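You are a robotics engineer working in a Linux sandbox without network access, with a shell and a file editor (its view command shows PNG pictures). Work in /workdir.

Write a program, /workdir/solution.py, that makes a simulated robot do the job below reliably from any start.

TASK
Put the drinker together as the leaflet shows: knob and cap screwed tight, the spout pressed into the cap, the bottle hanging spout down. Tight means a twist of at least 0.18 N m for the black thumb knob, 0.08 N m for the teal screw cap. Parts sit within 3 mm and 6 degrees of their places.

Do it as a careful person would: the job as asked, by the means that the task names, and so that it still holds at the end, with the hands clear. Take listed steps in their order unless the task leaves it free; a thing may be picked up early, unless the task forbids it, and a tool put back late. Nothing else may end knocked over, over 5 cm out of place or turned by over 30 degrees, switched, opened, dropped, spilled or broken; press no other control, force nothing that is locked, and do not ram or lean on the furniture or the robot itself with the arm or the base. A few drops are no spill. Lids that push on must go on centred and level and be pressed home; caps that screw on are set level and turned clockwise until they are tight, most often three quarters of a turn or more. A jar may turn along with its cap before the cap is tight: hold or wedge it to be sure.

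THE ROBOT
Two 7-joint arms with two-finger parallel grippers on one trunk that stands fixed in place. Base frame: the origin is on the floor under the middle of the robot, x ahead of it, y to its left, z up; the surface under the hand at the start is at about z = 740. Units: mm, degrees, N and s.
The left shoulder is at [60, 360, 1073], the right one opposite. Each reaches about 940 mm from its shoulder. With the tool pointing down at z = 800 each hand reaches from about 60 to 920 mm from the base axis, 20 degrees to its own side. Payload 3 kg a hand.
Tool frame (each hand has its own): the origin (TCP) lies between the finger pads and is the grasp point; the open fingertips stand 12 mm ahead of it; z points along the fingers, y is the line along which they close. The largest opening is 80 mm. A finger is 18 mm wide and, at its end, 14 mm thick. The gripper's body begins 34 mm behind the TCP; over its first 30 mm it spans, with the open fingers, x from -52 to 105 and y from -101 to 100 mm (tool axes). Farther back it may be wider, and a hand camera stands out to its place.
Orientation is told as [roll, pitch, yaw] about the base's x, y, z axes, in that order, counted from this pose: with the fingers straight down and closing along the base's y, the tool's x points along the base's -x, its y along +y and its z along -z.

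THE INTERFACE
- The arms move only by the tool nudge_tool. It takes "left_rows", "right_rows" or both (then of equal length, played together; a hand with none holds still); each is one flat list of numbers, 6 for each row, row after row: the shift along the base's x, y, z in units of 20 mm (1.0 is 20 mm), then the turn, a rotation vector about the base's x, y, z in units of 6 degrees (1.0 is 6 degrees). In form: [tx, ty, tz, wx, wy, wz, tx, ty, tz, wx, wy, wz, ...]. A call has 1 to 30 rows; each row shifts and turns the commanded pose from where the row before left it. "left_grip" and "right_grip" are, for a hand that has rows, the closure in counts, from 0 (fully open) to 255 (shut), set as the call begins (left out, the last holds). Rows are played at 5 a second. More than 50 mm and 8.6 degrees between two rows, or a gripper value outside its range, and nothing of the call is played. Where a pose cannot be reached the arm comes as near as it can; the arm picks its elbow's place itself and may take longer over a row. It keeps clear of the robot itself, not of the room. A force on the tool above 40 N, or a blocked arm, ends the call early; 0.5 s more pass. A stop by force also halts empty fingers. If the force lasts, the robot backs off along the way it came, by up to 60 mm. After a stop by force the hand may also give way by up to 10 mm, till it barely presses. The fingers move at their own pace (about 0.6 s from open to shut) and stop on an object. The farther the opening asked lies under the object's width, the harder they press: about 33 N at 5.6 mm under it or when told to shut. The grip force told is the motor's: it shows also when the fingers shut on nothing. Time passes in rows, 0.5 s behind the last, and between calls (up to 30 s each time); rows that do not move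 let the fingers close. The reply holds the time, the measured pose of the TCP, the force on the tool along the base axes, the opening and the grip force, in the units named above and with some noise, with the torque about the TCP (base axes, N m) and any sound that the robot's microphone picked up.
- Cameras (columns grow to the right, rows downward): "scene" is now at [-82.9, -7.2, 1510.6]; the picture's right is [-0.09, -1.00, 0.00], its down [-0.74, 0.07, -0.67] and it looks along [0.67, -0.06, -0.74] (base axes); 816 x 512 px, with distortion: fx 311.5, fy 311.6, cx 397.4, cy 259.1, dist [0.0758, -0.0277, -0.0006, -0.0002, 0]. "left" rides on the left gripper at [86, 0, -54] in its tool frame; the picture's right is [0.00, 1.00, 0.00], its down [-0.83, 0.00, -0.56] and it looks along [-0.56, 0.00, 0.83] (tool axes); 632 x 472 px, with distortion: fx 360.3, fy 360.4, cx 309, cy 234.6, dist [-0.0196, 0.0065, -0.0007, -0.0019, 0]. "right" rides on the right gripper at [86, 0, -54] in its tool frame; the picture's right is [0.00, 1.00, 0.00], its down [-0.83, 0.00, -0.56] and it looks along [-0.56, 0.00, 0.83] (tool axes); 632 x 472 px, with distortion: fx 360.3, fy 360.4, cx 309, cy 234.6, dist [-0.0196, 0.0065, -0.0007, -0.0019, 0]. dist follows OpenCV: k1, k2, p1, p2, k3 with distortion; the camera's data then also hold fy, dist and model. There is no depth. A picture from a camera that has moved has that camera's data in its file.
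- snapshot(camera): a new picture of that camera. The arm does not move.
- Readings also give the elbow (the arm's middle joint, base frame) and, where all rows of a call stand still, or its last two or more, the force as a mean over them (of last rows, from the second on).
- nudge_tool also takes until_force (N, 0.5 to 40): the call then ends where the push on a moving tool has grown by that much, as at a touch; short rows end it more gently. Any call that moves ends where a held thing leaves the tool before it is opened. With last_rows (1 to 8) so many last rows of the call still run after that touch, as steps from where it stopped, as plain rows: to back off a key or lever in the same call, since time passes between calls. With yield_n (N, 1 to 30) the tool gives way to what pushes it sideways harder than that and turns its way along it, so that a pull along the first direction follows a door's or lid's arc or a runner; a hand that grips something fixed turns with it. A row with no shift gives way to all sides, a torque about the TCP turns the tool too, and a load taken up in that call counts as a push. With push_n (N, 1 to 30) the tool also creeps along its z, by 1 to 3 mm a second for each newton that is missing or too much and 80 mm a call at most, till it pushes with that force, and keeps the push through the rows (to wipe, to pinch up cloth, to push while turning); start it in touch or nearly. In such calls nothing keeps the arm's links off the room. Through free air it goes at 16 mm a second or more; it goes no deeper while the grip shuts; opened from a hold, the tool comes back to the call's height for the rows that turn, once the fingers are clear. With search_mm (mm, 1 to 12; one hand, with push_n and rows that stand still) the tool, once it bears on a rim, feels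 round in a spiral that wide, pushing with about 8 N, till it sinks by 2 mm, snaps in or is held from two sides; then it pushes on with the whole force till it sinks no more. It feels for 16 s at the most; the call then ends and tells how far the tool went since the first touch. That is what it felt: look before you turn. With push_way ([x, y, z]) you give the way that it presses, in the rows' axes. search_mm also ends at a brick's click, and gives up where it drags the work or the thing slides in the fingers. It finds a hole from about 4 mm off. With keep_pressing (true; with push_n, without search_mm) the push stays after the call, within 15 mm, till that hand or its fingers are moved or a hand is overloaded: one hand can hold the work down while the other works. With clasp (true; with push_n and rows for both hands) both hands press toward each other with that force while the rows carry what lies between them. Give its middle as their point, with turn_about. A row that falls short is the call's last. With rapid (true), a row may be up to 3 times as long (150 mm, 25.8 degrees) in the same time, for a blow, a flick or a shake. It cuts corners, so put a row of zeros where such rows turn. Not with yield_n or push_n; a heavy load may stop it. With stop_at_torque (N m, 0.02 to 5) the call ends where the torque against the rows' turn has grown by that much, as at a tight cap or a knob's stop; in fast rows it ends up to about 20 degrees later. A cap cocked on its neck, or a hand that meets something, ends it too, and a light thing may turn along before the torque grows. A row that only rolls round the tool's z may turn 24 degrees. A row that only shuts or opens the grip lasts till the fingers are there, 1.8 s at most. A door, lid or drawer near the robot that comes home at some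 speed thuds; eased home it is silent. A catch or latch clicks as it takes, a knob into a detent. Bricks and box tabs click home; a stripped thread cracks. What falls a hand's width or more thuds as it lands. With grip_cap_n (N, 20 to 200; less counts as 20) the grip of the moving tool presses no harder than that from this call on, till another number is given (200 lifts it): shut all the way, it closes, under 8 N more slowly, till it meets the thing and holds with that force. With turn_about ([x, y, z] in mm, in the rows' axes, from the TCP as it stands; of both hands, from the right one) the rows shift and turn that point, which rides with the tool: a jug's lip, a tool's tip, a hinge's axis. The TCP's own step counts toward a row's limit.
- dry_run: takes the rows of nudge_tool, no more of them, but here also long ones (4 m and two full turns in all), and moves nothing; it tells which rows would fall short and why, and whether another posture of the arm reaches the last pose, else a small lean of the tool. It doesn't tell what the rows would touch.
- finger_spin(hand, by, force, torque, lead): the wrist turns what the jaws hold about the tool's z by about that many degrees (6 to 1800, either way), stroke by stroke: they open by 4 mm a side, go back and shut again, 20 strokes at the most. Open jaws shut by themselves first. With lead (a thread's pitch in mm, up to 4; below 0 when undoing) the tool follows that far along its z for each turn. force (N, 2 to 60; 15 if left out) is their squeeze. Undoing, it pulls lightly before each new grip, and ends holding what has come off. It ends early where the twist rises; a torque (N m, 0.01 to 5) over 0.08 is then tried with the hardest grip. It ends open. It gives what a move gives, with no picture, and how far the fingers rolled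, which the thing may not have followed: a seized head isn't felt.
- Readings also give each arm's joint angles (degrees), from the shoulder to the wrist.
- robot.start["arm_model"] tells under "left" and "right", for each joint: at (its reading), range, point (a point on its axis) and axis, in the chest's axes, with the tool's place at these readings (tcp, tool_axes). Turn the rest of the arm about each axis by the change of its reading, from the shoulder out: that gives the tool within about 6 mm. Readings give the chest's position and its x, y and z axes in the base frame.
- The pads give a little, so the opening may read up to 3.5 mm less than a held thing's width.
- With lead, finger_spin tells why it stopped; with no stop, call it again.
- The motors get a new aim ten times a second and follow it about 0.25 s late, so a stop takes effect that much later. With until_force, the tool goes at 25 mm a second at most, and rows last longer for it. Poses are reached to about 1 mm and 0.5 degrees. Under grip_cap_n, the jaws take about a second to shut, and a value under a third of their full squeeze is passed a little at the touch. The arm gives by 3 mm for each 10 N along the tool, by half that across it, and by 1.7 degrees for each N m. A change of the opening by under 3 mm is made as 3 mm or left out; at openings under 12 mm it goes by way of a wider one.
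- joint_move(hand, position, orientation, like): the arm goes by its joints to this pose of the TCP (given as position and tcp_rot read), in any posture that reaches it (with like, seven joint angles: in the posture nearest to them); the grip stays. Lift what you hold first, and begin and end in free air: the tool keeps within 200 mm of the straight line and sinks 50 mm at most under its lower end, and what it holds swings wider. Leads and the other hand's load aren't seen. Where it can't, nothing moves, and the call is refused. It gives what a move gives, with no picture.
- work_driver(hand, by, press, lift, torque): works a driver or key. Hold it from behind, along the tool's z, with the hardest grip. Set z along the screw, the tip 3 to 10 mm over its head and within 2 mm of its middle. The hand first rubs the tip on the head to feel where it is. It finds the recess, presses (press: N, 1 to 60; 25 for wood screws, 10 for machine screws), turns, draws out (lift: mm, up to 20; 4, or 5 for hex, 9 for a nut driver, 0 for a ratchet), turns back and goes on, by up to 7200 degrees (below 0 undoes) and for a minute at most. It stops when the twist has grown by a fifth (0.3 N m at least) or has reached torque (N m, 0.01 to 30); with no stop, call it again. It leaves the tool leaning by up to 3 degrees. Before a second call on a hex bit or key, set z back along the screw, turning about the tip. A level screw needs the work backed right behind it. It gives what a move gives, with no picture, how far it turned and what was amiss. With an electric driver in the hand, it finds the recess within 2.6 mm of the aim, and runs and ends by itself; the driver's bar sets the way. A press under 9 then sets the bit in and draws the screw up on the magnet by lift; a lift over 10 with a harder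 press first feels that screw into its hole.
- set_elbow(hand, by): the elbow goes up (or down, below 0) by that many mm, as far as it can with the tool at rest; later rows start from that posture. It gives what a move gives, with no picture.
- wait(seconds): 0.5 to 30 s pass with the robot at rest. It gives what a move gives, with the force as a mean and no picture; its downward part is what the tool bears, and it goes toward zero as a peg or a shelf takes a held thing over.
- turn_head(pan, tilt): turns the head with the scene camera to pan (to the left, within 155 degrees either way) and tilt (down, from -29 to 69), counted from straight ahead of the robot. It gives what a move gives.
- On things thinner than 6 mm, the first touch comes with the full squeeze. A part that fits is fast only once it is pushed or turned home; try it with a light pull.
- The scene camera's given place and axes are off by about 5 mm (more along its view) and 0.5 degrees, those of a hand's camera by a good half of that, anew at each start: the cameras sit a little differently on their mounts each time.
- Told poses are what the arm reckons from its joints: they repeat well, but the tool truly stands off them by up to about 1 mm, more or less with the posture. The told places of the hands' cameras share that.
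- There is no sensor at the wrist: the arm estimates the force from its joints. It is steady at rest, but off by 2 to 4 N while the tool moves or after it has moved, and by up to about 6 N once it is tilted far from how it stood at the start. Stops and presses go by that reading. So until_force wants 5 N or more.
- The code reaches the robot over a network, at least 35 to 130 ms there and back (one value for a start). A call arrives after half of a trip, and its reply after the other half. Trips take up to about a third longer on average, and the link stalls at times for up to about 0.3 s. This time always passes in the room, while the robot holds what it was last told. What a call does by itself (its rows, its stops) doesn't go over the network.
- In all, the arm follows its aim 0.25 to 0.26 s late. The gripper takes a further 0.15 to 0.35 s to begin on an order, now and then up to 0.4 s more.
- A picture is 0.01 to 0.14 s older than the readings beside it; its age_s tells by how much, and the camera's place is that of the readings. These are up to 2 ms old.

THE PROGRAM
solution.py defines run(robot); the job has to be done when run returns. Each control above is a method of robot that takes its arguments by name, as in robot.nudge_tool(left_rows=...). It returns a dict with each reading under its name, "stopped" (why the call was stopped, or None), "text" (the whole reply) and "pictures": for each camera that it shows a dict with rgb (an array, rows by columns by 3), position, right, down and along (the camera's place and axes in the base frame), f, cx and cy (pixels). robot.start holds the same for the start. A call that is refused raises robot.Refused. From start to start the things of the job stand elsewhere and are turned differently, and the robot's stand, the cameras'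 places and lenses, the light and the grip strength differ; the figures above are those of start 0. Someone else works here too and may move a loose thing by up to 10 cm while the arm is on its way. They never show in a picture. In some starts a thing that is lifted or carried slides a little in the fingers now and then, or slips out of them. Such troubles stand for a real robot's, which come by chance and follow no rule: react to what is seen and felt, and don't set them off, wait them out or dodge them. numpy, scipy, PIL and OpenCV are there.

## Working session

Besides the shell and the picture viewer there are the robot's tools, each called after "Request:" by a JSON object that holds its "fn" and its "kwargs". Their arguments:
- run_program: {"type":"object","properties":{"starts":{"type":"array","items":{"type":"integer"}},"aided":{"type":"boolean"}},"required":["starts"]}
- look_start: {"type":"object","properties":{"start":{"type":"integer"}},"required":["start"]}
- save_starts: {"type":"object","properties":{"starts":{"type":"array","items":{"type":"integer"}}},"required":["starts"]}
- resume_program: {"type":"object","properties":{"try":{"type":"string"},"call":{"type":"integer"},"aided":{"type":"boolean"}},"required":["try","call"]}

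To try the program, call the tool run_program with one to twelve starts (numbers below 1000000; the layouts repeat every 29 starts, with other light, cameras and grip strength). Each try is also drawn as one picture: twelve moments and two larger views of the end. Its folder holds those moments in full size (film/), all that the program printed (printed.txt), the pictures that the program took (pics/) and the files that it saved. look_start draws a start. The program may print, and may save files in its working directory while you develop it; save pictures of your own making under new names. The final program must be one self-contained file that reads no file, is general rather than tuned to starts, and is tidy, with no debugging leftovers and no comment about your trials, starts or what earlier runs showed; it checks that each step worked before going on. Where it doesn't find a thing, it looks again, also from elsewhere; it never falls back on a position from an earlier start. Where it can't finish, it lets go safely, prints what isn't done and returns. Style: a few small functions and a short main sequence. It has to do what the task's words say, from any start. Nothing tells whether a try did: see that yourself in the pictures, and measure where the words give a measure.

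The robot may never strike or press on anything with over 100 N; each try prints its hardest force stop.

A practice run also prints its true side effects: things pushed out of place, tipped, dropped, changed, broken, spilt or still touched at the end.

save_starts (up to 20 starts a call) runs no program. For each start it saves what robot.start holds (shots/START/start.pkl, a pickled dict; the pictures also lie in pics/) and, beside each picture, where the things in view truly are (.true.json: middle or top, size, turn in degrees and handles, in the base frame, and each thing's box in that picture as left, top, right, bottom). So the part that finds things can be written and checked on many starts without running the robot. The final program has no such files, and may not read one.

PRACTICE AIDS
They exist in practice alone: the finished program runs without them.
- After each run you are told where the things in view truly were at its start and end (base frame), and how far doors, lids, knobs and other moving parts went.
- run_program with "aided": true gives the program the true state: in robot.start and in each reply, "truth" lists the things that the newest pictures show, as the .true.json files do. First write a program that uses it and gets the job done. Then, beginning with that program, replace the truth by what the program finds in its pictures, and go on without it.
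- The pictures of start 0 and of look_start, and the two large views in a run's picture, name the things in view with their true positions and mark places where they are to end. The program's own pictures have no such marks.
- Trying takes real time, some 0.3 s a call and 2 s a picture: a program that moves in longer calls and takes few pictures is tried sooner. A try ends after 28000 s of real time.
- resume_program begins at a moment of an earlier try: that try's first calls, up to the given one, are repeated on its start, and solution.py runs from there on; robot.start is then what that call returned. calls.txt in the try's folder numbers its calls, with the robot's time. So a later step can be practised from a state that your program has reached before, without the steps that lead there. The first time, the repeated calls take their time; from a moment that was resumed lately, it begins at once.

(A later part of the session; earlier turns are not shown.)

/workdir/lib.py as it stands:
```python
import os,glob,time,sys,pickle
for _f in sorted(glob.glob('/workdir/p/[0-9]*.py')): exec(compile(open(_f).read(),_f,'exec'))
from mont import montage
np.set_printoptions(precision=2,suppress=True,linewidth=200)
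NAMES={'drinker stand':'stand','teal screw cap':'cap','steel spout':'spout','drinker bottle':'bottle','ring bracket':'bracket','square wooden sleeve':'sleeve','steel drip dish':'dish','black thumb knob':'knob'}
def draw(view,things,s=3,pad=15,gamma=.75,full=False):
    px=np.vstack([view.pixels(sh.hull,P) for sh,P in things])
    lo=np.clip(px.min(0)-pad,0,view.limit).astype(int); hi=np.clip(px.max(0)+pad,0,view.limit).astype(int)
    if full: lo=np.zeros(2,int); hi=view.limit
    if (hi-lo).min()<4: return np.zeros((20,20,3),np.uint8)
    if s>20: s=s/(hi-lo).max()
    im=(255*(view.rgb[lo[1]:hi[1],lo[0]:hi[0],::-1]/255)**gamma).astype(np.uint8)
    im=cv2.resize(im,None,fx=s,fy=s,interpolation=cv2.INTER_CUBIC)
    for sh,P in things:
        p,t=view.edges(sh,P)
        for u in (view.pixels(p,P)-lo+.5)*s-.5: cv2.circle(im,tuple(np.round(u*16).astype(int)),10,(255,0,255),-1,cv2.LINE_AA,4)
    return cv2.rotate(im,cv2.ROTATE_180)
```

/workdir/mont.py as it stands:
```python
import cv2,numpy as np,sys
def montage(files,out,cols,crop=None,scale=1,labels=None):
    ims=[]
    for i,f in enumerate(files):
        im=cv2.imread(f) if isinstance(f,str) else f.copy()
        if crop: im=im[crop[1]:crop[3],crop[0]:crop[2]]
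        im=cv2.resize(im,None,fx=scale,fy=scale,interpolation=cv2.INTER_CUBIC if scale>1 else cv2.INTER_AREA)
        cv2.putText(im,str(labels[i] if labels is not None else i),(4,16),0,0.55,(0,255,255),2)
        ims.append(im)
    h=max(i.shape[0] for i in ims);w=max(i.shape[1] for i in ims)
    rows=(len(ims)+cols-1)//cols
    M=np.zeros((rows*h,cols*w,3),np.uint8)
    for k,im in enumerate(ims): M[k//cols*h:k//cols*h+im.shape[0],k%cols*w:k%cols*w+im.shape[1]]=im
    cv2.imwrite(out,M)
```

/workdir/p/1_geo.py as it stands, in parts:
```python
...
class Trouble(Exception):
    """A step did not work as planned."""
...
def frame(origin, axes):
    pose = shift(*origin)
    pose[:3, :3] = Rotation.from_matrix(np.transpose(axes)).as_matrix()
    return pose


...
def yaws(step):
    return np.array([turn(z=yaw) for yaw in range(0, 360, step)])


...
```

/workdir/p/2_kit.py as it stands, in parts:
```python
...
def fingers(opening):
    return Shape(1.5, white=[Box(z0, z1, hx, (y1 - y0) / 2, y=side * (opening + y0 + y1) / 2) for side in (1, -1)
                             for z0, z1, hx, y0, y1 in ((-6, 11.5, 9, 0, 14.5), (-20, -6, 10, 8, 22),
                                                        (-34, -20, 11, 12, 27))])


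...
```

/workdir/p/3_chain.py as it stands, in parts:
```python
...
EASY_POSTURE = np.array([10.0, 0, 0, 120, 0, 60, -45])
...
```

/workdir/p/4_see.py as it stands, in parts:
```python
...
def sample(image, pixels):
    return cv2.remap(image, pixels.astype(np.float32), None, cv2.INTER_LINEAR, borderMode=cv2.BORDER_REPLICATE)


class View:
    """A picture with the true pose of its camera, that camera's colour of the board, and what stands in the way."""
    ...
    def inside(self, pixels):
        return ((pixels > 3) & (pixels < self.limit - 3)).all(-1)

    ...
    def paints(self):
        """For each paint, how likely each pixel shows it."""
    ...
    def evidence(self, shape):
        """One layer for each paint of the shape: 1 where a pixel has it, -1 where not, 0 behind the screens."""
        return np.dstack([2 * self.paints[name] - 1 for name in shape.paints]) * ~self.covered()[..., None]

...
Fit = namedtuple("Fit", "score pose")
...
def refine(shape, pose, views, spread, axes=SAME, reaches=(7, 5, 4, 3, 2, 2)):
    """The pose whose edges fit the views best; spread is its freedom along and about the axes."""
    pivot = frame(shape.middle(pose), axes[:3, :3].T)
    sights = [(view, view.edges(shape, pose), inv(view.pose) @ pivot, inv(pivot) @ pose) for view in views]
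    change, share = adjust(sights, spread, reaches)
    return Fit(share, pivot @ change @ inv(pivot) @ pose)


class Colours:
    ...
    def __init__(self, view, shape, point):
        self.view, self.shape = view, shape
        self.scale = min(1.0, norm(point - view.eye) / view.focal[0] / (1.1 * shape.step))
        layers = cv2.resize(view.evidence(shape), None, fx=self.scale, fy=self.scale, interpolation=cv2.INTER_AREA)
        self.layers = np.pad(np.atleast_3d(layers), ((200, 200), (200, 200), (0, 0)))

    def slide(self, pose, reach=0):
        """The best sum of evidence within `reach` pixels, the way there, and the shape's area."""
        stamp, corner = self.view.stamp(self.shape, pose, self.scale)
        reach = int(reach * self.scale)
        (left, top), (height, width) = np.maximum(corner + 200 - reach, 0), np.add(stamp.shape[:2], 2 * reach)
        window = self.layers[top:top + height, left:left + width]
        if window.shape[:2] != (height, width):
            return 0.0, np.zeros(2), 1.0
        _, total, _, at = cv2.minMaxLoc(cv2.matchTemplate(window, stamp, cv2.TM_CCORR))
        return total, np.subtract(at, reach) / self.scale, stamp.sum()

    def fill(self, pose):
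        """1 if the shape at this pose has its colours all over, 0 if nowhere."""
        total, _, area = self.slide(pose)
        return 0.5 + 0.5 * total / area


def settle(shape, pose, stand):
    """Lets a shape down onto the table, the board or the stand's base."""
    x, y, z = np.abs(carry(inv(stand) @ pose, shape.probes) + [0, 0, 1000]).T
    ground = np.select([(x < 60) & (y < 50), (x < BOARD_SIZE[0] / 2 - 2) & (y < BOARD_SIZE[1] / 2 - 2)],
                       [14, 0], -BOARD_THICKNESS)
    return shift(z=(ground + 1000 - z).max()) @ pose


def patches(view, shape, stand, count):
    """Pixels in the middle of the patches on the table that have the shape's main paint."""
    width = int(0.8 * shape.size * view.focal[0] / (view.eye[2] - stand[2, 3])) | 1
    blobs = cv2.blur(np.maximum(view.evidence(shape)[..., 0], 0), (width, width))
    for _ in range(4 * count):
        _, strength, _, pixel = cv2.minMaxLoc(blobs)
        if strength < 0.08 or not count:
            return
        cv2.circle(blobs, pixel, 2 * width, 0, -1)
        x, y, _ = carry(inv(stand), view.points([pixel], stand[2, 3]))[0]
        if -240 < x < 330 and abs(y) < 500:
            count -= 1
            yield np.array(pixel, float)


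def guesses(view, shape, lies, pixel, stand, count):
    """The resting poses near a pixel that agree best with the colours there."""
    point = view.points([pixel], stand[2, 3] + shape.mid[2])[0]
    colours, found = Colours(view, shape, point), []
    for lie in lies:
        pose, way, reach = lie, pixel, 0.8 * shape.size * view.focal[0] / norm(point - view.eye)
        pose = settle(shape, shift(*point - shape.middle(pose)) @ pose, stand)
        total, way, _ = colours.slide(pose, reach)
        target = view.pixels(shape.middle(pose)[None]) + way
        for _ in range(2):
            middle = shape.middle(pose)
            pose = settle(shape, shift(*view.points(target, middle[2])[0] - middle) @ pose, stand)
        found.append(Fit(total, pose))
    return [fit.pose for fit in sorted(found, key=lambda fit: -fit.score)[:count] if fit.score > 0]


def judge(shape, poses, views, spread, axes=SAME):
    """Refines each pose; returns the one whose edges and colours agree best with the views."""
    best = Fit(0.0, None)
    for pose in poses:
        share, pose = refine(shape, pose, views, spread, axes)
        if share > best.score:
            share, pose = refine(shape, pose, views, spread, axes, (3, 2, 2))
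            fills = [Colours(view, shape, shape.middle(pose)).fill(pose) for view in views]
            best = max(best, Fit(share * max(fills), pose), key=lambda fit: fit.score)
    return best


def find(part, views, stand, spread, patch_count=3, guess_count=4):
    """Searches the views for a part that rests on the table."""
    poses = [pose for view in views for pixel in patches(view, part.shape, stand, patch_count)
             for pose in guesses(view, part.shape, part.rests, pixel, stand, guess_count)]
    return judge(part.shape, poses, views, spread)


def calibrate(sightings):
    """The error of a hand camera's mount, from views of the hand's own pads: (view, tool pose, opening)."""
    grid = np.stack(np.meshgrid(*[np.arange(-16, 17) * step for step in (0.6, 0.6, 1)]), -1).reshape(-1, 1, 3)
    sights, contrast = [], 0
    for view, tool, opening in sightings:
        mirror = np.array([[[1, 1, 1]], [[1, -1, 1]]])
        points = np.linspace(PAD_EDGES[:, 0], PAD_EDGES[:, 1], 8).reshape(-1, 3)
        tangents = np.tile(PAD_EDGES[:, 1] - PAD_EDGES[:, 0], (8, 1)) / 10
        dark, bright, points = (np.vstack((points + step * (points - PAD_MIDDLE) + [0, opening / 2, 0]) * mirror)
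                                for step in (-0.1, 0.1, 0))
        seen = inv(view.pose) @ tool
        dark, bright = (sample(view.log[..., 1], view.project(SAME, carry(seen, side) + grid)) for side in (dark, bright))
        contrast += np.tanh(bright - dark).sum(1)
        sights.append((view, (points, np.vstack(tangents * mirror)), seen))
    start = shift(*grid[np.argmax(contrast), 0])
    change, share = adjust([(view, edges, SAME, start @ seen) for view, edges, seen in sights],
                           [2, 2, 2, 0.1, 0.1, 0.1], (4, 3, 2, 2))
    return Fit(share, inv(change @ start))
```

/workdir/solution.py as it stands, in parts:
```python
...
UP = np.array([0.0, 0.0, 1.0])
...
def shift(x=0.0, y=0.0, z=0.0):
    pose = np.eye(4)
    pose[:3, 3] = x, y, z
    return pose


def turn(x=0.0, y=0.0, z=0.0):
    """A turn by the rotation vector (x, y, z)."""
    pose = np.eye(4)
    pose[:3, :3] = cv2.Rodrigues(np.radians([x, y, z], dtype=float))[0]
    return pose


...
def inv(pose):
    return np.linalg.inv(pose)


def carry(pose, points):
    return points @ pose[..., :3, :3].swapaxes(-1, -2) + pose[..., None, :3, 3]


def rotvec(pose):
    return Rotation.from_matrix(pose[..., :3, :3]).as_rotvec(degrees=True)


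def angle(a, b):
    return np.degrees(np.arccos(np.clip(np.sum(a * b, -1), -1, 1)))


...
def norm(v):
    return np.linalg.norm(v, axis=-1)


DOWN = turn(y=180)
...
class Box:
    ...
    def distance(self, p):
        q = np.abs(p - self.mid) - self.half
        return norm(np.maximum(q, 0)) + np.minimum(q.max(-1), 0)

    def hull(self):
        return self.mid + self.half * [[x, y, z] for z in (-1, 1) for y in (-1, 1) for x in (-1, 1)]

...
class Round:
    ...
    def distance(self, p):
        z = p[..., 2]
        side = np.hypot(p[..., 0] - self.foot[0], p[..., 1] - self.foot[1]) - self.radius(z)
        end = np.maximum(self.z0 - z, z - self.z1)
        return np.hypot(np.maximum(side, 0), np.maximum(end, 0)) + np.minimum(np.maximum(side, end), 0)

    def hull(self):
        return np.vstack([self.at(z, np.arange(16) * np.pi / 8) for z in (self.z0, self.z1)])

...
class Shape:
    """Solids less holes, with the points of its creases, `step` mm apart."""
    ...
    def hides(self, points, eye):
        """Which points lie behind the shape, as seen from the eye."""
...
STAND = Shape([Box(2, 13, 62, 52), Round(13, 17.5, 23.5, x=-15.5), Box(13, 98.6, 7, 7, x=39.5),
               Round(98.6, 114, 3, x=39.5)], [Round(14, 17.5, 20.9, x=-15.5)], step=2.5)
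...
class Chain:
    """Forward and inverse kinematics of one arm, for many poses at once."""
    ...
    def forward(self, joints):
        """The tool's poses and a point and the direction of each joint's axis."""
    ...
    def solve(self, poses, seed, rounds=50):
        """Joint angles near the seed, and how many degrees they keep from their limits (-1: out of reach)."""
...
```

```bash
cd /workdir; sed -i 's/np.arange(-16, 17) \* step for step in (0.6, 0.6, 1)/np.arange(-14, 15) * step for step in (0.7, 0.7, 1.1)/' p/4_see.py
export OMP_NUM_THREADS=1; python3 t14.py 0 7 v/a.png & python3 t14.py 7 14 v/b.png; wait
```

```text
10 | bracket 0.59 e6.3 a18/18 3.2s | sleeve 0.60 e2.5 a90/90 0.5s | bottle 0.50 e7.4 a1/0 0.2s | dish 0.36 e292.7 a17/0 0.3s | knob 0.33 e354.3 a13/0 0.9s | cap 0.43 e0.5 a1/0 0.4s | spout 0.23 e119.1 a81/90 0.3s
13 | bracket 0.66 e1.6 a30/30 3.3s | sleeve 0.49 e4.0 a7/0 1.0s | bottle 0.27 e3.3 a3/0 0.6s | dish 0.33 e205.3 a163/0 0.4s | knob 0.41 e280.9 a106/0 1.2s | cap 0.52 e3.7 a13/0 0.4s | spout 0.48 e2.8 a93/90 0.9s
19 | bracket 0.59 e2.3 a4/4 3.7s | sleeve 0.40 e2.7 a4/0 1.0s | bottle 0.56 e6.3 a1/0 0.3s | dish 0.33 e454.7 a173/0 0.3s | knob 0.30 e560.9 a15/0 0.9s | cap 0.64 e3.1 a1/0 0.9s | spout 0.54 e2.7 a90/90 0.5s
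21 | bracket 0.59 e4.6 a5/0 2.3s | sleeve 0.57 e0.8 a1/0 0.8s | bottle 0.65 e4.6 a0/0 0.3s | dish 0.53 e3.3 a173/0 0.3s | knob 0.41 e196.8 a99/180 0.9s | cap 0.51 e3.2 a1/0 0.3s | spout 0.52 e1.8 a88/90 0.3s
25 | bracket 0.75 e2.9 a32/32 3.9s | sleeve 0.47 e1.8 a0/0 0.9s | bottle 0.47 e0.6 a0/0 0.5s | dish 0.51 e4.0 a2/0 0.5s | knob 0.35 e184.5 a14/0 0.9s | cap 0.48 e3.2 a4/0 0.3s | spout 0.45 e0.5 a92/90 0.9s
6 | bracket 0.68 e2.7 a32/32 3.0s | sleeve 0.42 e1.7 a0/0 1.0s | bottle 0.65 e6.4 a0/0 0.7s | dish 0.34 e226.5 a16/0 0.4s | knob 0.33 e164.5 a96/0 1.0s | cap 0.17 e396.5 a94/0 0.3s | spout 0.28 e109.2 a74/90 0.3s
30 | bracket 0.59 e11.7 a30/18 3.9s | sleeve 0.51 e2.4 a1/0 1.1s | bottle 0.48 e6.7 a1/0 0.2s | dish 0.32 e569.1 a166/0 0.4s | knob 0.34 e358.0 a78/0 0.9s | cap 0.57 e1.6 a2/0 1.1s | spout 0.46 e2.4 a88/90 0.5s
32 | bracket 0.67 e5.8 a18/18 3.8s | sleeve 0.68 e1.2 a0/0 1.0s | bottle 0.66 e4.7 a0/0 0.2s | dish 0.31 e557.5 a157/0 0.4s | knob 0.57 e430.9 a103/0 1.0s | cap 0.75 e2.0 a0/0 0.9s | spout 0.56 e3.4 a91/90 0.6s
36 | bracket 0.56 e4.6 a18/18 3.2s | sleeve 0.55 e0.2 a0/0 0.8s | bottle 0.45 e1.8 a1/0 0.8s | dish 0.40 e672.6 a166/0 0.7s | knob 0.35 e471.2 a99/0 1.1s | cap 0.63 e1.0 a1/0 1.2s | spout 0.57 e3.1 a86/90 0.4s
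37 | bracket 0.60 e2.9 a19/18 4.0s | sleeve 0.56 e2.3 a1/0 0.8s | bottle 0.52 e5.1 a0/0 0.3s | dish 0.34 e444.1 a3/0 0.5s | knob 0.38 e306.5 a75/0 1.0s | cap 0.60 e1.8 a2/0 0.4s | spout 0.48 e2.5 a86/90 0.9s
41 | bracket 0.40 e7.2 a17/18 3.2s | sleeve 0.58 e1.6 a1/0 0.8s | bottle 0.38 e1.3 a1/0 0.4s | dish 0.38 e328.9 a171/0 0.6s | knob 0.52 e549.3 a105/0 1.5s | cap 0.59 e2.2 a3/0 0.3s | spout 0.47 e2.7 a88/90 0.9s
46 | bracket 0.64 e4.1 a18/18 2.9s | sleeve 0.58 e1.1 a1/0 0.6s | bottle 0.39 e2.5 a0/0 0.5s | dish 0.47 e1.3 a174/0 0.4s | knob 0.58 e405.5 a108/0 1.0s | cap 0.60 e1.3 a1/0 0.3s | spout 0.70 e2.1 a85/90 0.8s
49 | bracket 0.59 e11.9 a22/25 3.2s | sleeve 0.63 e0.4 a1/0 1.0s | bottle 0.69 e5.1 a0/0 0.2s | dish 0.37 e524.0 a166/0 0.4s | knob 0.46 e386.5 a6/0 1.0s | cap 0.55 e1.8 a3/0 0.4s | spout 0.46 e1.4 a88/90 0.7s
53 | bracket 0.62 e3.1 a8/6 4.2s | sleeve 0.53 e1.7 a0/0 1.1s | bottle 0.60 e7.1 a1/0 0.1s | dish 0.35 e371.4 a176/0 0.5s | knob 0.30 e353.6 a85/0 1.0s | cap 0.61 e4.7 a4/0 0.5s | spout 0.45 e0.9 a89/90 0.5s
```

```bash
cd /workdir; python3 - <<'E'
import pickle,numpy as np
np.set_printoptions(precision=0,suppress=True,linewidth=200)
A=[]
for s in range(29):
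    st=pickle.load(open(f'shots/{s}/start.pkl','rb')); A.append(np.r_[st['left_position'],st['right_position'],st['left_tcp_rot'],st['head pan, tilt'],st['chest position']])
print(np.min(A,0),'\n',np.max(A,0)); print(np.array(st['arm_model']['left']['point']),st['arm_model']['left']['range'],st['arm_model']['left']['tcp'],st['left_elbow'])
E
python3 - <<'E'
import re
s=open('/workdir/p/4_see.py').read()
s=s.replace('''    def fill(self, pose):
        """1 if the shape at this pose has its colours all over, 0 if nowhere."""
        total, _, area = self.slide(pose)
        return 0.5 + 0.5 * total / area
''','''    def fill(self, pose):
        """1 if the shape at this pose has its colours all over and none of them around it, 0 if it has them nowhere."""
        stamp, window = self.cut(pose, 4)
        stamp = np.pad(stamp, ((4, 4), (4, 4), (0, 0)))
        inner, outer = (cv2.dilate(stamp.max(2), np.ones((n, n))) for n in (3, 9))
        spill = np.mean(np.maximum(window[outer > inner].max(1), 0))
        return (0.5 + 0.5 * np.sum(window * stamp) / stamp.sum()) * (1 - 0.8 * spill)
''')
s=s.replace('''    def slide(self, pose, reach=0):
        """The best sum of evidence within `reach` pixels, the way there, and the shape's area."""
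        stamp, corner = self.view.stamp(self.shape, pose, self.scale)
        reach = int(reach * self.scale)
        (left, top), (height, width) = np.maximum(corner + 200 - reach, 0), np.add(stamp.shape[:2], 2 * reach)
        window = self.layers[top:top + height, left:left + width]
        if window.shape[:2] != (height, width):
            return 0.0, np.zeros(2), 1.0
        _, total, _, at = cv2.minMaxLoc(cv2.matchTemplate(window, stamp, cv2.TM_CCORR))
        return total, np.subtract(at, reach) / self.scale, stamp.sum()
''','''    def cut(self, pose, margin):
        """The shape's stamp, and the evidence under it and a margin round it."""
        stamp, corner = self.view.stamp(self.shape, pose, self.scale)
        rows, columns = (np.clip(np.arange(-margin, size + margin) + first + 1, 0, limit - 1)
                         for size, first, limit in zip(stamp.shape, corner[::-1], self.layers.shape))
        return stamp, self.layers[rows][:, columns]

    def slide(self, pose):
        """The best sum of evidence within the shape's own size, and the way there in pixels."""
        margin = int(0.8 * self.shape.size / self.shape.step)
        stamp, window = self.cut(pose, margin)
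        _, total, _, at = cv2.minMaxLoc(cv2.matchTemplate(np.ascontiguousarray(window), stamp, cv2.TM_CCORR))
        return total, np.subtract(at, margin) / self.scale
''')
s=s.replace("((200, 200), (200, 200), (0, 0))","((1, 1), (1, 1), (0, 0))")
s=s.replace('''        pose, way, reach = lie, pixel, 0.8 * shape.size * view.focal[0] / norm(point - view.eye)
        pose = settle(shape, shift(*point - shape.middle(pose)) @ pose, stand)
        total, way, _ = colours.slide(pose, reach)
''','''        pose = settle(shape, shift(*point - shape.middle(lie)) @ lie, stand)
        total, way = colours.slide(pose)
''')
s=s.replace('''    blobs = cv2.blur(np.maximum(view.evidence(shape)[..., 0], 0), (width, width))
''','''    paint = np.maximum(view.evidence(shape)[..., 0], 0)
    blobs = cv2.blur(paint, (width, width)) - cv2.blur(paint, (4 * width, 4 * width))
''').replace("if strength < 0.08 or","if strength < 0.06 or")
s=s.replace('''            best = max(best, Fit(share * max(fills), pose), key=lambda fit: fit.score)''','''            best = max(best, Fit(share * max(fills), pose), key=lambda fit: fit.score)''')
s+='''

def board_green(view, stand):
    """The board's colour in its better lit parts."""
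    pixels = view.pixels(np.stack(np.meshgrid(range(-130, 131, 10), range(-370, 371, 10), 0), -1).reshape(-1, 3), stand)
    colours = sample(view.log, pixels[None])[0][view.inside(pixels)]
    colours = colours[colours[:, 1] > colours[:, 0] + 0.08]
    if len(colours) < 100:
        raise Trouble("the board is not in view")
    return np.median(colours[np.argsort(colours[:, 1])[len(colours) // 2:-len(colours) // 10]], 0)


def largest_outline(mask):
    outlines, _ = cv2.findContours(np.uint8(mask), cv2.RETR_EXTERNAL, cv2.CHAIN_APPROX_NONE)
    return max(outlines, key=cv2.contourArea)[:, 0] if outlines else None


def find_board(view):
    """The pose of the board's top, roughly, or None."""
    red, green, blue = np.moveaxis(view.log, -1, 0)
    outline = largest_outline(cv2.morphologyEx(np.uint8((green > red + 0.06) & (green > blue + 0.06)),
                                               cv2.MORPH_CLOSE, np.ones((5, 5))))
    if outline is None:
        return None
    height = TABLE_HEIGHT + BOARD_THICKNESS
    middle, size, yaw = cv2.minAreaRect(np.float32(view.points(outline, height)[:, :2]))
    if np.abs(np.sort(size) - BOARD_SIZE).max() > 50:
        return None
    return shift(*middle, height) @ turn(z=(yaw + 90 * (size[0] > size[1]) + 90) % 180 - 90)


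def find_stand(views, board):
    """The stand in the board's middle, with its post at either end."""
    poses = [board @ shift(x, y) @ way for x in (-14, 0, 14) for y in (-12, 0, 12) for way in yaws(180)]
    poses = [refine(STAND, pose, views, [9, 9, 3, 0.01, 0.01, 1], reaches=(10, 8, 6, 4, 3)) for pose in poses]
    return judge(STAND, [max(poses, key=lambda fit: fit.score).pose], views, [3, 3, 1, 0.01, 0.01, 0.5])


def find_leaflet(views, stand):
    """The leaflet's face, from the line on which it meets the table behind the board, or None."""
    x, y = np.meshgrid(np.arange(155, 280, 2.0), np.arange(-450, 450, 2.0))
    grid = carry(stand, np.dstack([x, y, 0 * x - BOARD_THICKNESS]))
    paper = [sample(view.paints["steel"], view.pixels(grid)) * view.inside(view.pixels(grid)) for view in views]
    outline = largest_outline(cv2.blur(np.max(paper, 0), (3, 3)) > 0.5)
    if outline is None:
        return None
    corners = cv2.approxPolyDP(cv2.convexHull(outline), 1.5, True)[:, 0]
    front = corners[corners[:, 0] < corners[:, 0].max() - 5]
    sides = [(a, b) for a, b in zip(corners, np.roll(corners, 1, 0)) if a.tolist() in front.tolist() and b.tolist() in front.tolist()]
    if not sides:
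        return None
    a, b = (grid[row, column] for column, row in sorted(max(sides, key=lambda side: norm(side[0] - side[1])), key=lambda c: c[1]))
    return shift(*(a + b) / 2) @ turn(z=np.degrees(np.arctan2(a[0] - b[0], b[1] - a[1]))) @ turn(y=LEAFLET_LEAN)
'''
open('/workdir/p/4_see.py','w').write(s)
E
cat > p/5_robot.py <<'E'


# ---------------------------------------------------------------- the arms

STILL = [[0.0] * 6]
CEILING = Shape(100, air=[Box(0, 130, 400, 600)])
FROM_ABOVE, HEAD_ON = (20, 60, 110), ()
Choice = namedtuple("Choice", "cost pose")
NO_CHOICE = Choice(np.inf, None)


def viewing(target, distance, yaw=0, pitch=0):
    """The tool pose whose camera looks at the target."""
    return shift(*target) @ turn(z=yaw) @ turn(y=pitch) @ DOWN @ shift(*-distance * CAMERA[:3, 2] - CAMERA[:3, 3])


class Arm:
    def __init__(self, cell, side):
        self.cell, self.side, self.sign = cell, side, 1 if side == "left" else -1
        start = cell.readings
        self.chain = Chain(start["arm_model"][side], frame(start["chest position"], start["chest axes"]))
        self.mount, self.green = SAME, None
        self.aim, self.load, self.grasp = self.pose, None, None

    def read(self, name):
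        return self.cell.readings[f"{self.side}_{name}"]

    @property
    def other(self):
        return self.cell.arms[self.sign > 0]

    @property
    def pose(self):
        axes = Rotation.from_euler("xyz", self.read("tcp_rot"), degrees=True).as_matrix().T
        return frame(self.read("position"), axes) @ DOWN

    @property
    def load_pose(self):
        return self.pose @ inv(self.grasp.pose)

    def bodies(self, opening=None):
        """Hand, fingers and load in the tool's frame; given an opening, the empty hand so far open."""
        load = [(PARTS[self.load].shape, inv(self.grasp.pose))] if self.load and opening is None else []
        return [(HAND, SAME), (fingers(round(opening or self.read("opening"))), SAME)] + load

    def obstacles(self, without=(), together=False):
        other = [(shape, self.other.pose @ pose) for shape, pose in self.other.bodies()] if together else []
        return self.cell.obstacles(without) + other

    def gaps(self, poses, joints, bodies, obstacles):
        """How far the bodies and the forearm keep from each obstacle: obstacles by poses."""
        points = self.chain.forward(joints)[1]
        spine = np.concatenate([np.linspace(points[:, 3], points[:, 5], 6, axis=1), points[:, 6:]], 1)
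        spine = spine + (poses - self.chain.forward(joints)[0])[:, None, :3, 3]
        return np.array([np.min([shape.gap(poses @ local, other, place) for shape, local in bodies]
                                + [other.distance(carry(inv(place), spine)).min(1) - 70], 0)
                         for other, place in obstacles])

    def choose(self, poses, opening, obstacles, costs=0.0, rises=FROM_ABOVE, limit=np.inf):
        """The pose that is best reached and has most room, on its way in too."""
        joints, room = self.chain.solve(poses)
        crossing = -self.sign * poses[:, 1, 3]
        costs = (costs + 0.3 * np.maximum(25 - room, 0) + 0.01 * np.abs(joints[:, 6] - EASY_POSTURE[6])
                 + 0.02 * np.maximum(crossing, 0) + np.where((room < 3) | (crossing > 220), np.inf, 0))
        best, soft = Choice(limit, None), np.array([shape is not FLOOR for shape, _ in obstacles])
        for n in np.argsort(costs):
            if costs[n] >= best.cost - 0.3:
                break
            way = np.array([poses[n] @ shift(z=-back) for back in (0, 15, 35)] + [shift(z=up) @ poses[n] for up in rises])
            gaps = self.gaps(way, np.tile(joints[n], (len(way), 1)), self.bodies(opening), obstacles).min(1)
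            cost = costs[n] + np.sum(np.maximum(8 - gaps[soft], 0) ** 2) / 4
            if gaps.min() > 0.9 and cost < best.cost:
                best = Choice(cost, poses[n])
        return best if best.pose is not None else NO_CHOICE

    def order(self, control, **arguments):
        """Calls one of the robot's controls; returns why it was stopped, if so."""
        try:
            self.cell.readings = getattr(self.cell.robot, control)(**arguments)
        except self.cell.robot.Refused as refusal:
            raise Trouble(f"{control} was refused: {refusal}") from refusal
        for arm in self.cell.arms:
            if arm.load and arm.read("opening") < 0.6 * arm.grasp.width:
                name, arm.load, arm.aim, self.aim = arm.load, None, arm.pose, self.pose
                raise Trouble(f"the {name} slipped out of the fingers")
        return self.cell.readings["stopped"]

    def play(self, rows, **options):
        """Plays rows of (shift in mm, turn in degrees); returns why they were stopped, if so."""
        flat = (np.array(rows) / [20, 20, 20, 6, 6, 6]).ravel().tolist()
        return self.order("nudge_tool", **{f"{self.side}_rows": flat}, **options)

    def line(self, goal, step=30, **options):
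        """Goes straight to a pose; returns why it stopped short, if so."""
        way = np.r_[(goal - self.aim)[:3, 3], rotvec(goal @ inv(self.aim))]
        count = int(min(30, np.ceil(max(norm(way[:3]) / step, norm(way[3:]) / 8, 1))))
        stopped = self.play([way / count] * count, **options)
        self.aim = self.pose if stopped else goal
        return stopped

    def jump(self, goal):
        """Goes to a pose by the joints, which is the more exact way."""
        joints, _ = self.chain.solve(goal[None])
        euler = Rotation.from_matrix((goal @ DOWN)[:3, :3]).as_euler("xyz", degrees=True)
        stopped = self.order("joint_move", hand=self.side, position=goal[:3, 3].tolist(), orientation=euler.tolist(),
                             like=joints[0].tolist())
        self.aim = self.pose if stopped else goal
        if stopped:
            raise Trouble(f"the {self.side} arm was stopped on its way: {stopped}")

    def travel(self, goal, together=False):
        """Rises, crosses over the things on the table and comes down to a pose. The other arm makes room first."""
        if not together:
            self.other.park()
        obstacles = self.obstacles(together=together) + [(CEILING, self.cell.stand)]
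        for height in self.cell.stand[2, 3] + np.arange(160, 450, 35):
            start, end = (shift(z=max(0, height - pose[2, 3])) @ pose for pose in (self.aim, goal))
            joints, room = self.chain.solve(np.array([start, end]))
            rises = start[2, 3] > self.aim[2, 3] + 1
            path = np.linspace(joints[0] if rises else self.read("joint angles"), joints[1], 14)
            if room[1] >= 0 and self.gaps(self.chain.forward(path)[0], path, self.bodies(), obstacles).min() > 8:
                break
        else:
            raise Trouble(f"the {self.side} arm has no clear way")
        if rises:
            self.line(start)
        self.jump(end)
        if end[2, 3] > goal[2, 3]:
            self.jump(goal)

    def park(self):
        x, y, z = self.cell.stand[:3, 3]
        rest = shift(min(x, 520), y / 2 + 390 * self.sign, z + 350) @ DOWN
        if not np.allclose(self.aim, rest):
            self.travel(rest, together=True)

    def grip(self, opening):
        self.play(STILL, **{f"{self.side}_grip": int(np.clip(255 * (1 - opening / 80), 0, 255))})

    def look(self):
        picture = self.cell.robot.snapshot(camera=self.side)["pictures"][self.side]
        hands = [(fingers(round(arm.read("opening"))), arm.pose) for arm in self.cell.arms]
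        return View(picture, self.mount, self.green, hands)


# ---------------------------------------------------------------- what is where

FOUND = 0.2


class Cell:
    """The robot and what it knows of the things before it."""

    def __init__(self, robot):
        self.robot, self.readings = robot, robot.start
        self.arms = [Arm(self, side) for side in ("left", "right")]
        self.stand, self.leaflet = shift(450, 0, TABLE_HEIGHT + BOARD_THICKNESS), None
        self.places = {}
        self.loose = ["bracket", "sleeve", "bottle", "dish", "knob", "cap", "spout"]

    def obstacles(self, without=()):
        fixed = [(shape, self.stand) for shape in (FLOOR, FIXTURES, STAND)]
        fixed += [(LEAFLET, self.leaflet)] if self.leaflet is not None else []
        return fixed + [(PARTS[name].shape, pose) for name, pose in self.places.items() if name not in without]

    def screened(self, views, without=()):
        """The views, with all known things but the named ones marked as standing in the way."""
        for view in views:
            view.screens[2:] = self.obstacles(without)[1:]
        return views


def overview(cell, arm, x, y):
    """Takes an arm's camera high over this place on the board."""
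    arm.travel(viewing(carry(cell.stand, np.array([[x + 85, y, 0]]))[0], 490, 0, 44))


def look_round(cell):
    """Finds the board with the head's camera."""
    for arm in cell.arms:
        arm.park()
    for head in (None, (0, 45), (25, 45), (-25, 45), (0, 30), (0, 60)):
        if head:
            cell.arms[0].order("turn_head", pan=head[0], tilt=head[1])
        board = find_board(View(cell.robot.snapshot(camera="scene")["pictures"]["scene"]))
        if board is not None:
            return board
    raise Trouble("the board was not found")


def get_bearings(cell, attempt):
    """Measures how the hand cameras sit and see colours, and where the stand and the leaflet are."""
    cell.stand, views = look_round(cell), []
    for arm in cell.arms:
        overview(cell, arm, -30 * attempt, 180 * arm.sign)
        arm.mount, sightings = SAME, []
        for opening in (70, 25):
            arm.grip(opening)
            sightings.append((arm.look(), arm.pose, arm.read("opening")))
        share, arm.mount = calibrate(sightings)
        if share < 0.55:
            raise Trouble(f"the {arm.side} camera does not see its fingers")
        view = sightings[-1][0]
        view.pose = view.pose @ arm.mount
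        view.green = arm.green = board_green(view, cell.stand)
        views.append(view)
    score, stand = find_stand(views, cell.stand)
    if score < FOUND:
        raise Trouble("the stand was not found")
    cell.stand = stand
    cell.leaflet = find_leaflet(views, stand)
    find_loose_parts(cell, views)


def find_loose_parts(cell, views):
    """Looks for each loose part where it was, and else all over the table."""
    before = {name: cell.places.pop(name, None) for name in cell.loose}
    for name in cell.loose:
        if name not in [arm.load for arm in cell.arms]:
            part, spread = PARTS[name], [3, 3, 1.5, 4, 4, 10]
            fit = Fit(0, None) if before[name] is None else judge(part.shape, [before[name]], cell.screened(views), spread)
            if fit.score < 1.5 * FOUND:
                fit = find(part, cell.screened(views), cell.stand, spread)
            if fit.score > 0.7 * FOUND:
                cell.places[name] = fit.pose


def survey(cell, attempt):
    """Looks over the whole table from two places, other ones at each attempt."""
    free, views = [arm for arm in cell.arms if not arm.load], []
    x, y = [(0, 180), (-70, 60), (50, 300), (50, 60), (-70, 300)][attempt % 5]
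    for arm, y in zip(free * 2, (y, y if len(free) > 1 else y / 4)):
        overview(cell, arm, x, y * arm.sign)
        views.append(arm.look())
    find_loose_parts(cell, views)


def close_views(cell, name):
    """Two near views of a thing, from different sides and as little hidden as can be."""
    shape, pose = PARTS[name].shape, cell.places[name]
    middle, points = shape.middle(pose), carry(pose, shape.hull[::3])
    angles = [(yaw, pitch) for yaw in range(0, 360, 30) for pitch in (0, 20, 40)]
    poses = np.array([viewing(middle, 150 + 1.3 * shape.size + 40, yaw, pitch) for yaw, pitch in angles])
    eyes = (poses @ CAMERA)[:, :3, 3]
    hidden = [np.any([other.hides(carry(inv(place), points), carry(inv(place), eye[None])[0])
                      for other, place in cell.obstacles([name])[1:]], 0).mean() for eye in eyes]
    costs, views = 60 * np.array(hidden) + 0.15 * np.array(angles)[:, 1], []
    arms = sorted((arm for arm in cell.arms if not arm.load), key=lambda arm: -arm.sign * middle[1])
    for _ in range(2):
        choice = arms[0].choose(poses, 60, arms[0].obstacles(), costs)
        if choice.pose is None:
            raise Trouble(f"the {name} is out of reach")
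        arms[0].travel(choice.pose)
        views.append(arms[0].look())
        apart = angle(*((eye - middle) / norm(eye - middle)[..., None] for eye in (eyes, views[-1].eye)))
        costs = costs + 0.6 * np.maximum(50 - apart, 0)
    return cell.screened(views, [name])


def locate(cell, name):
    """Measures where a loose part lies. If it is not where it was, the table is searched for it."""
    part = PARTS[name]
    for attempt in range(6):
        if attempt or name not in cell.places:
            survey(cell, attempt - 1 if name in cell.places else attempt)
        if name in cell.places:
            views = close_views(cell, name)
            poses = [cell.places[name]] + [
                pose for view in views for pose in guesses(
                    view, part.shape, part.rests, view.pixels(part.shape.middle(cell.places[name])[None])[0], cell.stand, 5)]
            score, pose = judge(part.shape, poses, views, [3, 3, 1.5, 4, 4, 10])
            if score > FOUND:
                cell.places[name] = pose
                return
    raise Trouble(f"the {name} was not found")
E
cat > devtail.py <<'E'


# ================= development only
import pickle as _pickle, time as _time, traceback as _tb
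np.set_printoptions(precision=1, suppress=True, linewidth=200)
_NAMES={'drinker stand':'stand','teal screw cap':'cap','steel spout':'spout','drinker bottle':'bottle','ring bracket':'bracket','square wooden sleeve':'sleeve','steel drip dish':'dish','black thumb knob':'knob','drinker leaflet':'leaflet'}
class _Rec:
    def __init__(s, robot):
        s.r, s.Refused, s.log, s.truth, s.n = robot, robot.Refused, [], {}, 0
        s.start = dict(robot.start); s.note('start', {}, robot.start); s.out=open('trace.txt','w')
    def note(s, name, k, reply):
        for t in reply.get('truth') or []: s.truth[_NAMES.get(t['name'], t['name'])] = t
        r = dict(reply)
        if r.get('pictures'): r['pictures'] = {c: dict(p, rgb=cv2.imencode('.png', p['rgb'])[1]) for c, p in r['pictures'].items()}
        s.log.append((name, k, r))
    def say(s,*a): print(*a,file=s.out,flush=True)
    def __getattr__(s, name):
        def call(**k):
            try: reply = getattr(s.r, name)(**k)
            except s.Refused as e:
                s.log.append((name,k,str(e))); s.say('   REFUSED',name,k,e); raise
            s.note(name, k, reply); s.n+=1
            h = k.get('hand') or ('left' if 'left_rows' in k else 'right' if 'right_rows' in k else None)
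            if h:
                o={a:b for a,b in k.items() if not a.endswith('rows') and a not in('hand','position','orientation','like')}
                extra=[x for x in reply['text'].split('\n') if not x.startswith(('left_','right_','chest','head','time_s','left joints','right joints'))]
                s.say(f"   #{len(s.log)-1} {reply['time_s']:.0f}s {name[:5]} {h[0]}", np.array(reply[h+'_position']), np.array(reply[h+'_tcp_rot']), 'F', np.array(reply[h+'_ft_force']), 'M', reply[h+'_moment'], 'op', reply[h+'_opening'], o or '', ' | '.join(extra)[:260])
            else: s.say(f'   #{len(s.log)-1}',name,k)
            return reply
        return call
def _true(name):
    t=_R.truth.get({'capped bottle':'bottle','filled bottle':'bottle'}.get(name,name)); return t
def _cmp(name,pose):
    t=_true(name)
    if t is None or pose is None: return 'no truth' if t is None else 'None'
    mid=carry(pose,np.array([[0,0,57.]]))[0] if name=='stand' else carry(pose,np.array([[0,0,50.]]))[0] if 'bottle' in name else PARTS[name].shape.middle(pose)
    return f"err {mid-t['centre']} tilt {angle(pose[:3,2],UP):.0f}/{t['tilt']} at {np.array(t['centre'])}"
_judge=judge
def judge(shape,poses,views,spread,*a,**k):
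    t=_time.time(); f=_judge(shape,poses,views,spread,*a,**k); name=[n for n,p in PARTS.items() if p.shape is shape]; name=name[0] if name else 'stand'
    _R.say(f' judge {name} n{len(poses)} v{len(views)} score {f.score:.2f}',_cmp(name,f.pose),f'{_time.time()-t:.1f}s')
    if _SHOW is not None and f.pose is not None: _SHOW.append((len(_R.log)-1,name,f,shape,[(v,list(v.screens)) for v in views]))
    return f
_SHOW=None
_run=run
def run(robot):
    global _R
    _R=_Rec(robot); t=_time.time(); c=_time.process_time()
    try: _run(_R)
    except Exception: _R.say(_tb.format_exc()); print(_tb.format_exc()[-600:])
    print(f'real {_time.time()-t:.0f}s cpu {_time.process_time()-c:.0f}s')
    if not getattr(robot,'replay',False): _pickle.dump(_R.log,open('log.pkl','wb'))
E
cat > exp_run.py <<'E'
def run(robot):
    cell=Cell(robot)
    get_bearings(cell,0)
    t=robot.truth['leaflet']; robot.say('leaflet',None if cell.leaflet is None else (cell.leaflet[:3,3],rotvec(cell.leaflet)),t['centre'],t['yaw'])
    for name in cell.loose:
        try: locate(cell,name)
        except Trouble as e: print(e)
        if name in cell.places and 'err' in _cmp(name,cell.places[name]) and norm(PARTS[name].shape.middle(cell.places[name])-_true(name)['centre'])>2.2: print(name,_cmp(name,cell.places[name]))
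E
cat p/[1-5]*.py exp_run.py devtail.py > solution.py; python3 -c "import solution"
```

```text
[ 385.  156. 1000.  406. -577. 1000.   -0.   -0.   -0.  -24.   38.   -0.   -0. 1073.] 
 [ 655.  409. 1108.  664.  -38. 1097.    0.    0.    0.   14.   56.    0.    0. 1073.]
[[ 60. 360.   0.]
 [ 60. 360.   0.]
 [-21. 375. 305.]
 [ 54. 348. 326.]
 [389. 240. 151.]
 [389. 240. 151.]
 [473. 214.  44.]] [[-164.0, 164.0], [-99.0, 99.0], [-164.0, 164.0], [6.0, 174.0], [-164.0, 164.0], [-33.0, 179.0], [-209.0, 119.0]] [473.0, 214.1, -55.9] [55.0, 348.0, 1399.0]
```

Request:
{"fn": "run_program", "kwargs": {"starts": [0,13], "aided": true}}

```text
start 0: the program ran to its end; ended at 5 s after 4 calls; force stops 0; side effects: none; picture: runs/011_start0/film.png
truly, at the start (base frame, mm): steel drip dish middle [686.0, 183.0, 764.0], turned -135.0 degrees; square wooden sleeve middle [541.0, 263.0, 785.0], turned 131.0 degrees; ring bracket middle [526.0, 190.0, 773.0], turned 78.0 degrees; drinker bottle middle [448.0, -219.0, 807.0], turned 101.0 degrees; black thumb knob middle [688.0, -54.0, 765.0], turned 35.0 degrees; teal screw cap middle [631.0, -295.0, 769.0], turned 88.0 degrees; steel spout middle [590.0, -360.0, 765.0], turned -142.0 degrees; drinker stand middle [573.0, -40.0, 814.0], turned -90.0 degrees; drinker kit board middle [573.0, -40.0, 759.0], turned -90.0 degrees; drinker leaflet middle [875.0, -82.0, 873.0], turned -96.0 degrees
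truly, at the end (base frame, mm): steel drip dish middle [686.0, 183.0, 764.0], turned -135.0 degrees; square wooden sleeve middle [541.0, 263.0, 785.0], turned 131.0 degrees; ring bracket middle [526.0, 190.0, 773.0], turned 78.0 degrees; drinker bottle middle [448.0, -219.0, 807.0], turned 101.0 degrees; black thumb knob middle [688.0, -54.0, 765.0], turned 35.0 degrees; teal screw cap middle [631.0, -295.0, 769.0], turned 88.0 degrees; steel spout middle [590.0, -360.0, 765.0], turned -142.0 degrees
on.py", line 925, in run
    get_bearings(cell,0)
    ~~~~~~~~~~~~^^^^^^^^
  File "solution.py", line 842, in get_bearings
    overview(cell, arm, -30 * attempt, 180 * arm.sign)
    ~~~~~~~~^^^^^^^^^^^^^^^^^^^^^^^^^^^^^^^^^^^^^^^^^^
  File "solution.py", line 822, in overview
    arm.travel(viewing(carry(cell.stand, np.array([[x + 85, y, 0]]))[0], 490, 0, 44))
    ~~~~~~~~~~^^^^^^^^^^^^^^^^^^^^^^^^^^^^^^^^^^^^^^^^^^^^^^^^^^^^^^^^^^^^^^^^^^^^^^^
  File "solution.py", line 771, in travel
    raise Trouble(f"the {self.side} arm has no clear way")
<run_path>.Trouble: the left arm has no clear way

real 6s cpu 0s

start 13: the program ran to its end; ended at 6 s after 4 calls; force stops 0; side effects: none; picture: runs/011_start13/film.png
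truly, at the start (base frame, mm): steel drip dish middle [511.0, -6.0, 764.0], turned -171.0 degrees; square wooden sleeve middle [538.0, 214.0, 785.0], turned -132.0 degrees; ring bracket middle [803.0, 235.0, 758.0], turned 97.0 degrees; drinker bottle middle [749.0, -49.0, 807.0], turned 101.0 degrees; black thumb knob middle [488.0, 65.0, 765.0], turned -121.0 degrees; teal screw cap middle [671.0, -246.0, 769.0], turned 93.0 degrees; steel spout middle [495.0, -94.0, 765.0], turned -61.0 degrees; drinker stand middle [623.0, -40.0, 814.0], turned -90.0 degrees; drinker kit board middle [623.0, -40.0, 759.0], turned -90.0 degrees
truly, at the end (base frame, mm): steel drip dish middle [511.0, -6.0, 764.0], turned -171.0 degrees; square wooden sleeve middle [538.0, 214.0, 785.0], turned -132.0 degrees; ring bracket middle [803.0, 235.0, 758.0], turned 97.0 degrees; drinker bottle middle [749.0, -49.0, 807.0], turned 101.0 degrees; black thumb knob middle [488.0, 65.0, 765.0], turned -121.0 degrees; teal screw cap middle [671.0, -246.0, 769.0], turned 93.0 degrees; steel spout middle [495.0, -94.0, 765.0], turned -61.0 degrees
on.py", line 925, in run
    get_bearings(cell,0)
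    ~~~~~~~~~~~~^^^^^^^^
  File "solution.py", line 842, in get_bearings
    overview(cell, arm, -30 * attempt, 180 * arm.sign)
    ~~~~~~~~^^^^^^^^^^^^^^^^^^^^^^^^^^^^^^^^^^^^^^^^^^
  File "solution.py", line 822, in overview
    arm.travel(viewing(carry(cell.stand, np.array([[x + 85, y, 0]]))[0], 490, 0, 44))
    ~~~~~~~~~~^^^^^^^^^^^^^^^^^^^^^^^^^^^^^^^^^^^^^^^^^^^^^^^^^^^^^^^^^^^^^^^^^^^^^^^
  File "solution.py", line 771, in travel
    raise Trouble(f"the {self.side} arm has no clear way")
<run_path>.Trouble: the left arm has no clear way

real 7s cpu 0s
```

```bash
cd /workdir; cat > t15.py <<'E'
from lib import *
st=pickle.load(open('shots/0/start.pkl','rb'))
ch=Chain(st['arm_model']['left'],frame(st['chest position'],st['chest axes']))
for d,p,dx in ((490,44,85),(490,34,20),(450,34,20),(450,24,20),(490,24,20),(450,44,85)):
  for yaw in (0,-20):
    P=np.array([viewing([x+dx,y,757],d,yaw,p) for x in (473,573,673) for y in (-90+45,90,290)])
    q,r=ch.solve(P); print(d,p,yaw,r.round(),P[4,:3,3],q[4].round())
E
python3 t15.py
```

```text
490 44 0 [-1. -1. -1. -1. -1. -1. -1. -1. -1.] [ 767.38   90.   1140.98] [ 10.  50.  15.  40.   5. 127.  28.]
490 44 -20 [-1. -1. -1. -1. -1. -1. -1. -1. -1.] [ 760.78   52.59 1140.98] [ 22.  49.   3.  40.   1. 130.   5.]
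490 34 0 [47. 66. 67. -1. -1. 54. -1. -1. -1.] [ 634.04   90.   1154.14] [ 18.  56.  10.  19.   8. 136.  30.]
490 34 -20 [-1. 61. 67. -1. -1. 55. -1. -1. -1.] [ 631.56   75.96 1154.14] [ 23.  43.   4.  43.   1. 127.   8.]
450 34 0 [56. 72. 73. -1. 35. 62. -1. -1. -1.] [ 634.04   90.   1114.14] [ 20.  46.   0.  41.  14. 124.  25.]
450 34 -20 [35. 67. 73. -1. -1. 63. -1. -1. -1.] [ 631.57   75.96 1114.14] [ 25.  58.   3.  19.   2. 136.   8.]
450 24 0 [81. 67. 54. 54. 79. 75. -1. 33. 62.] [ 571.4    90.   1115.84] [24. 19.  0. 85. 10. 99. 24.]
450 24 -20 [79. 69. 54. 47. 76. 75. -1. -1. 63.] [ 572.7    97.39 1115.84] [ 26.  20.   0.  82.   2. 102.   6.]
490 24 0 [80. 70. 58. 48. 75. 77. -1. -1. 57.] [ 564.45   90.   1155.23] [ 24.  18.   0.  81.  10. 104.  25.]
490 24 -20 [75. 72. 58. 39. 72. 77. -1. -1. 58.] [ 566.17   99.76 1155.23] [ 26.  19.   0.  78.   3. 107.   6.]
450 44 0 [-1. -1. -1. -1. -1. -1. -1. -1. -1.] [ 760.44   90.   1101.59] [ 10.  53.  14.  40.   5. 126.  27.]
450 44 -20 [-1. -1. -1. -1. -1. -1. -1. -1. -1.] [ 754.26   54.97 1101.59] [ 22.  52.   3.  40.   1. 128.   5.]
```

```bash
cd /workdir; python3 - <<'E'
s=open('/workdir/p/5_robot.py').read()
s=s.replace('''    arm.travel(viewing(carry(cell.stand, np.array([[x + 85, y, 0]]))[0], 490, 0, 44))
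''','''    target = carry(cell.stand, np.array([[x + 80, y, 0]]))[0]
    poses = [viewing(target, distance, 0, pitch) for distance in (480, 430, 380) for pitch in (22, 14, 6)]
    choice = arm.choose(np.array(poses), 80, arm.obstacles(), 2.0 * np.arange(len(poses)))
    if choice.pose is None:
        raise Trouble(f"the {arm.side} arm cannot get over the board")
    arm.travel(choice.pose)
''')
open('/workdir/p/5_robot.py','w').write(s)
E
cat p/[1-5]*.py exp_run.py devtail.py > solution.py; python3 -c "import solution"
```

```text
(no output)
```

Request:
{"fn": "run_program", "kwargs": {"starts": [0,13], "aided": true}}

```text
start 0: the program ran to its end; ended at 131 s after 74 calls; force stops 0; side effects: none; picture: runs/012_start0/film.png
truly, at the start (base frame, mm): steel drip dish middle [686.0, 183.0, 764.0], turned -135.0 degrees; square wooden sleeve middle [541.0, 263.0, 785.0], turned 131.0 degrees; ring bracket middle [526.0, 190.0, 773.0], turned 78.0 degrees; drinker bottle middle [448.0, -219.0, 807.0], turned 101.0 degrees; black thumb knob middle [688.0, -54.0, 765.0], turned 35.0 degrees; teal screw cap middle [631.0, -295.0, 769.0], turned 88.0 degrees; steel spout middle [590.0, -360.0, 765.0], turned -142.0 degrees; drinker stand middle [573.0, -40.0, 814.0], turned -90.0 degrees; drinker kit board middle [573.0, -40.0, 759.0], turned -90.0 degrees; drinker leaflet middle [875.0, -82.0, 873.0], turned -96.0 degrees
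truly, at the end (base frame, mm): steel drip dish middle [686.0, 183.0, 764.0], turned -135.0 degrees; square wooden sleeve middle [541.0, 263.0, 785.0], turned 131.0 degrees; ring bracket middle [526.0, 190.0, 773.0], turned 78.0 degrees; drinker bottle middle [448.0, -219.0, 807.0], turned 101.0 degrees; black thumb knob middle [688.0, -54.0, 765.0], turned 35.0 degrees; teal screw cap middle [631.0, -295.0, 769.0], turned 88.0 degrees; steel spout middle [590.0, -360.0, 765.0], turned -142.0 degrees; drinker stand middle [573.0, -40.0, 814.0], turned -90.0 degrees; drinker kit board middle [573.0, -40.0, 759.0], turned -90.0 degrees; drinker leaflet middle [875.0, -82.0, 873.0], turned -96.0 degrees
sleeve err [-1.9  0.3  2. ] tilt 1/0 at [541. 263. 785.]
knob err [0.6 1.4 3. ] tilt 178/0 at [688. -54. 765.]
real 164s cpu 20s

start 13: the program ran to its end; ended at 183 s after 104 calls; force stops 0; side effects: none; picture: runs/012_start13/film.png
truly, at the start (base frame, mm): steel drip dish middle [511.0, -6.0, 764.0], turned -171.0 degrees; square wooden sleeve middle [538.0, 214.0, 785.0], turned -132.0 degrees; ring bracket middle [803.0, 235.0, 758.0], turned 97.0 degrees; drinker bottle middle [749.0, -49.0, 807.0], turned 101.0 degrees; black thumb knob middle [488.0, 65.0, 765.0], turned -121.0 degrees; teal screw cap middle [671.0, -246.0, 769.0], turned 93.0 degrees; steel spout middle [495.0, -94.0, 765.0], turned -61.0 degrees; drinker stand middle [623.0, -40.0, 814.0], turned -90.0 degrees; drinker kit board middle [623.0, -40.0, 759.0], turned -90.0 degrees
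truly, at the end (base frame, mm): steel drip dish middle [511.0, -6.0, 764.0], turned -171.0 degrees; square wooden sleeve middle [538.0, 214.0, 785.0], turned -132.0 degrees; ring bracket middle [803.0, 235.0, 758.0], turned 97.0 degrees; drinker bottle middle [749.0, -49.0, 807.0], turned 101.0 degrees; black thumb knob middle [488.0, 65.0, 765.0], turned -121.0 degrees; teal screw cap middle [671.0, -246.0, 769.0], turned 93.0 degrees; steel spout middle [495.0, -94.0, 765.0], turned -61.0 degrees; drinker stand middle [623.0, -40.0, 814.0], turned -90.0 degrees; drinker kit board middle [623.0, -40.0, 759.0], turned -90.0 degrees; drinker leaflet middle [925.0, -66.0, 873.0], turned -94.0 degrees
sleeve err [-2.   2.9 -4.5] tilt 1/0 at [538. 214. 785.]
dish err [ 1.6  0.8 -2.4] tilt 2/0 at [511.  -6. 764.]
spout err [ 2.   0.5 -1.4] tilt 89/90 at [495. -94. 765.]
real 234s cpu 25s
```

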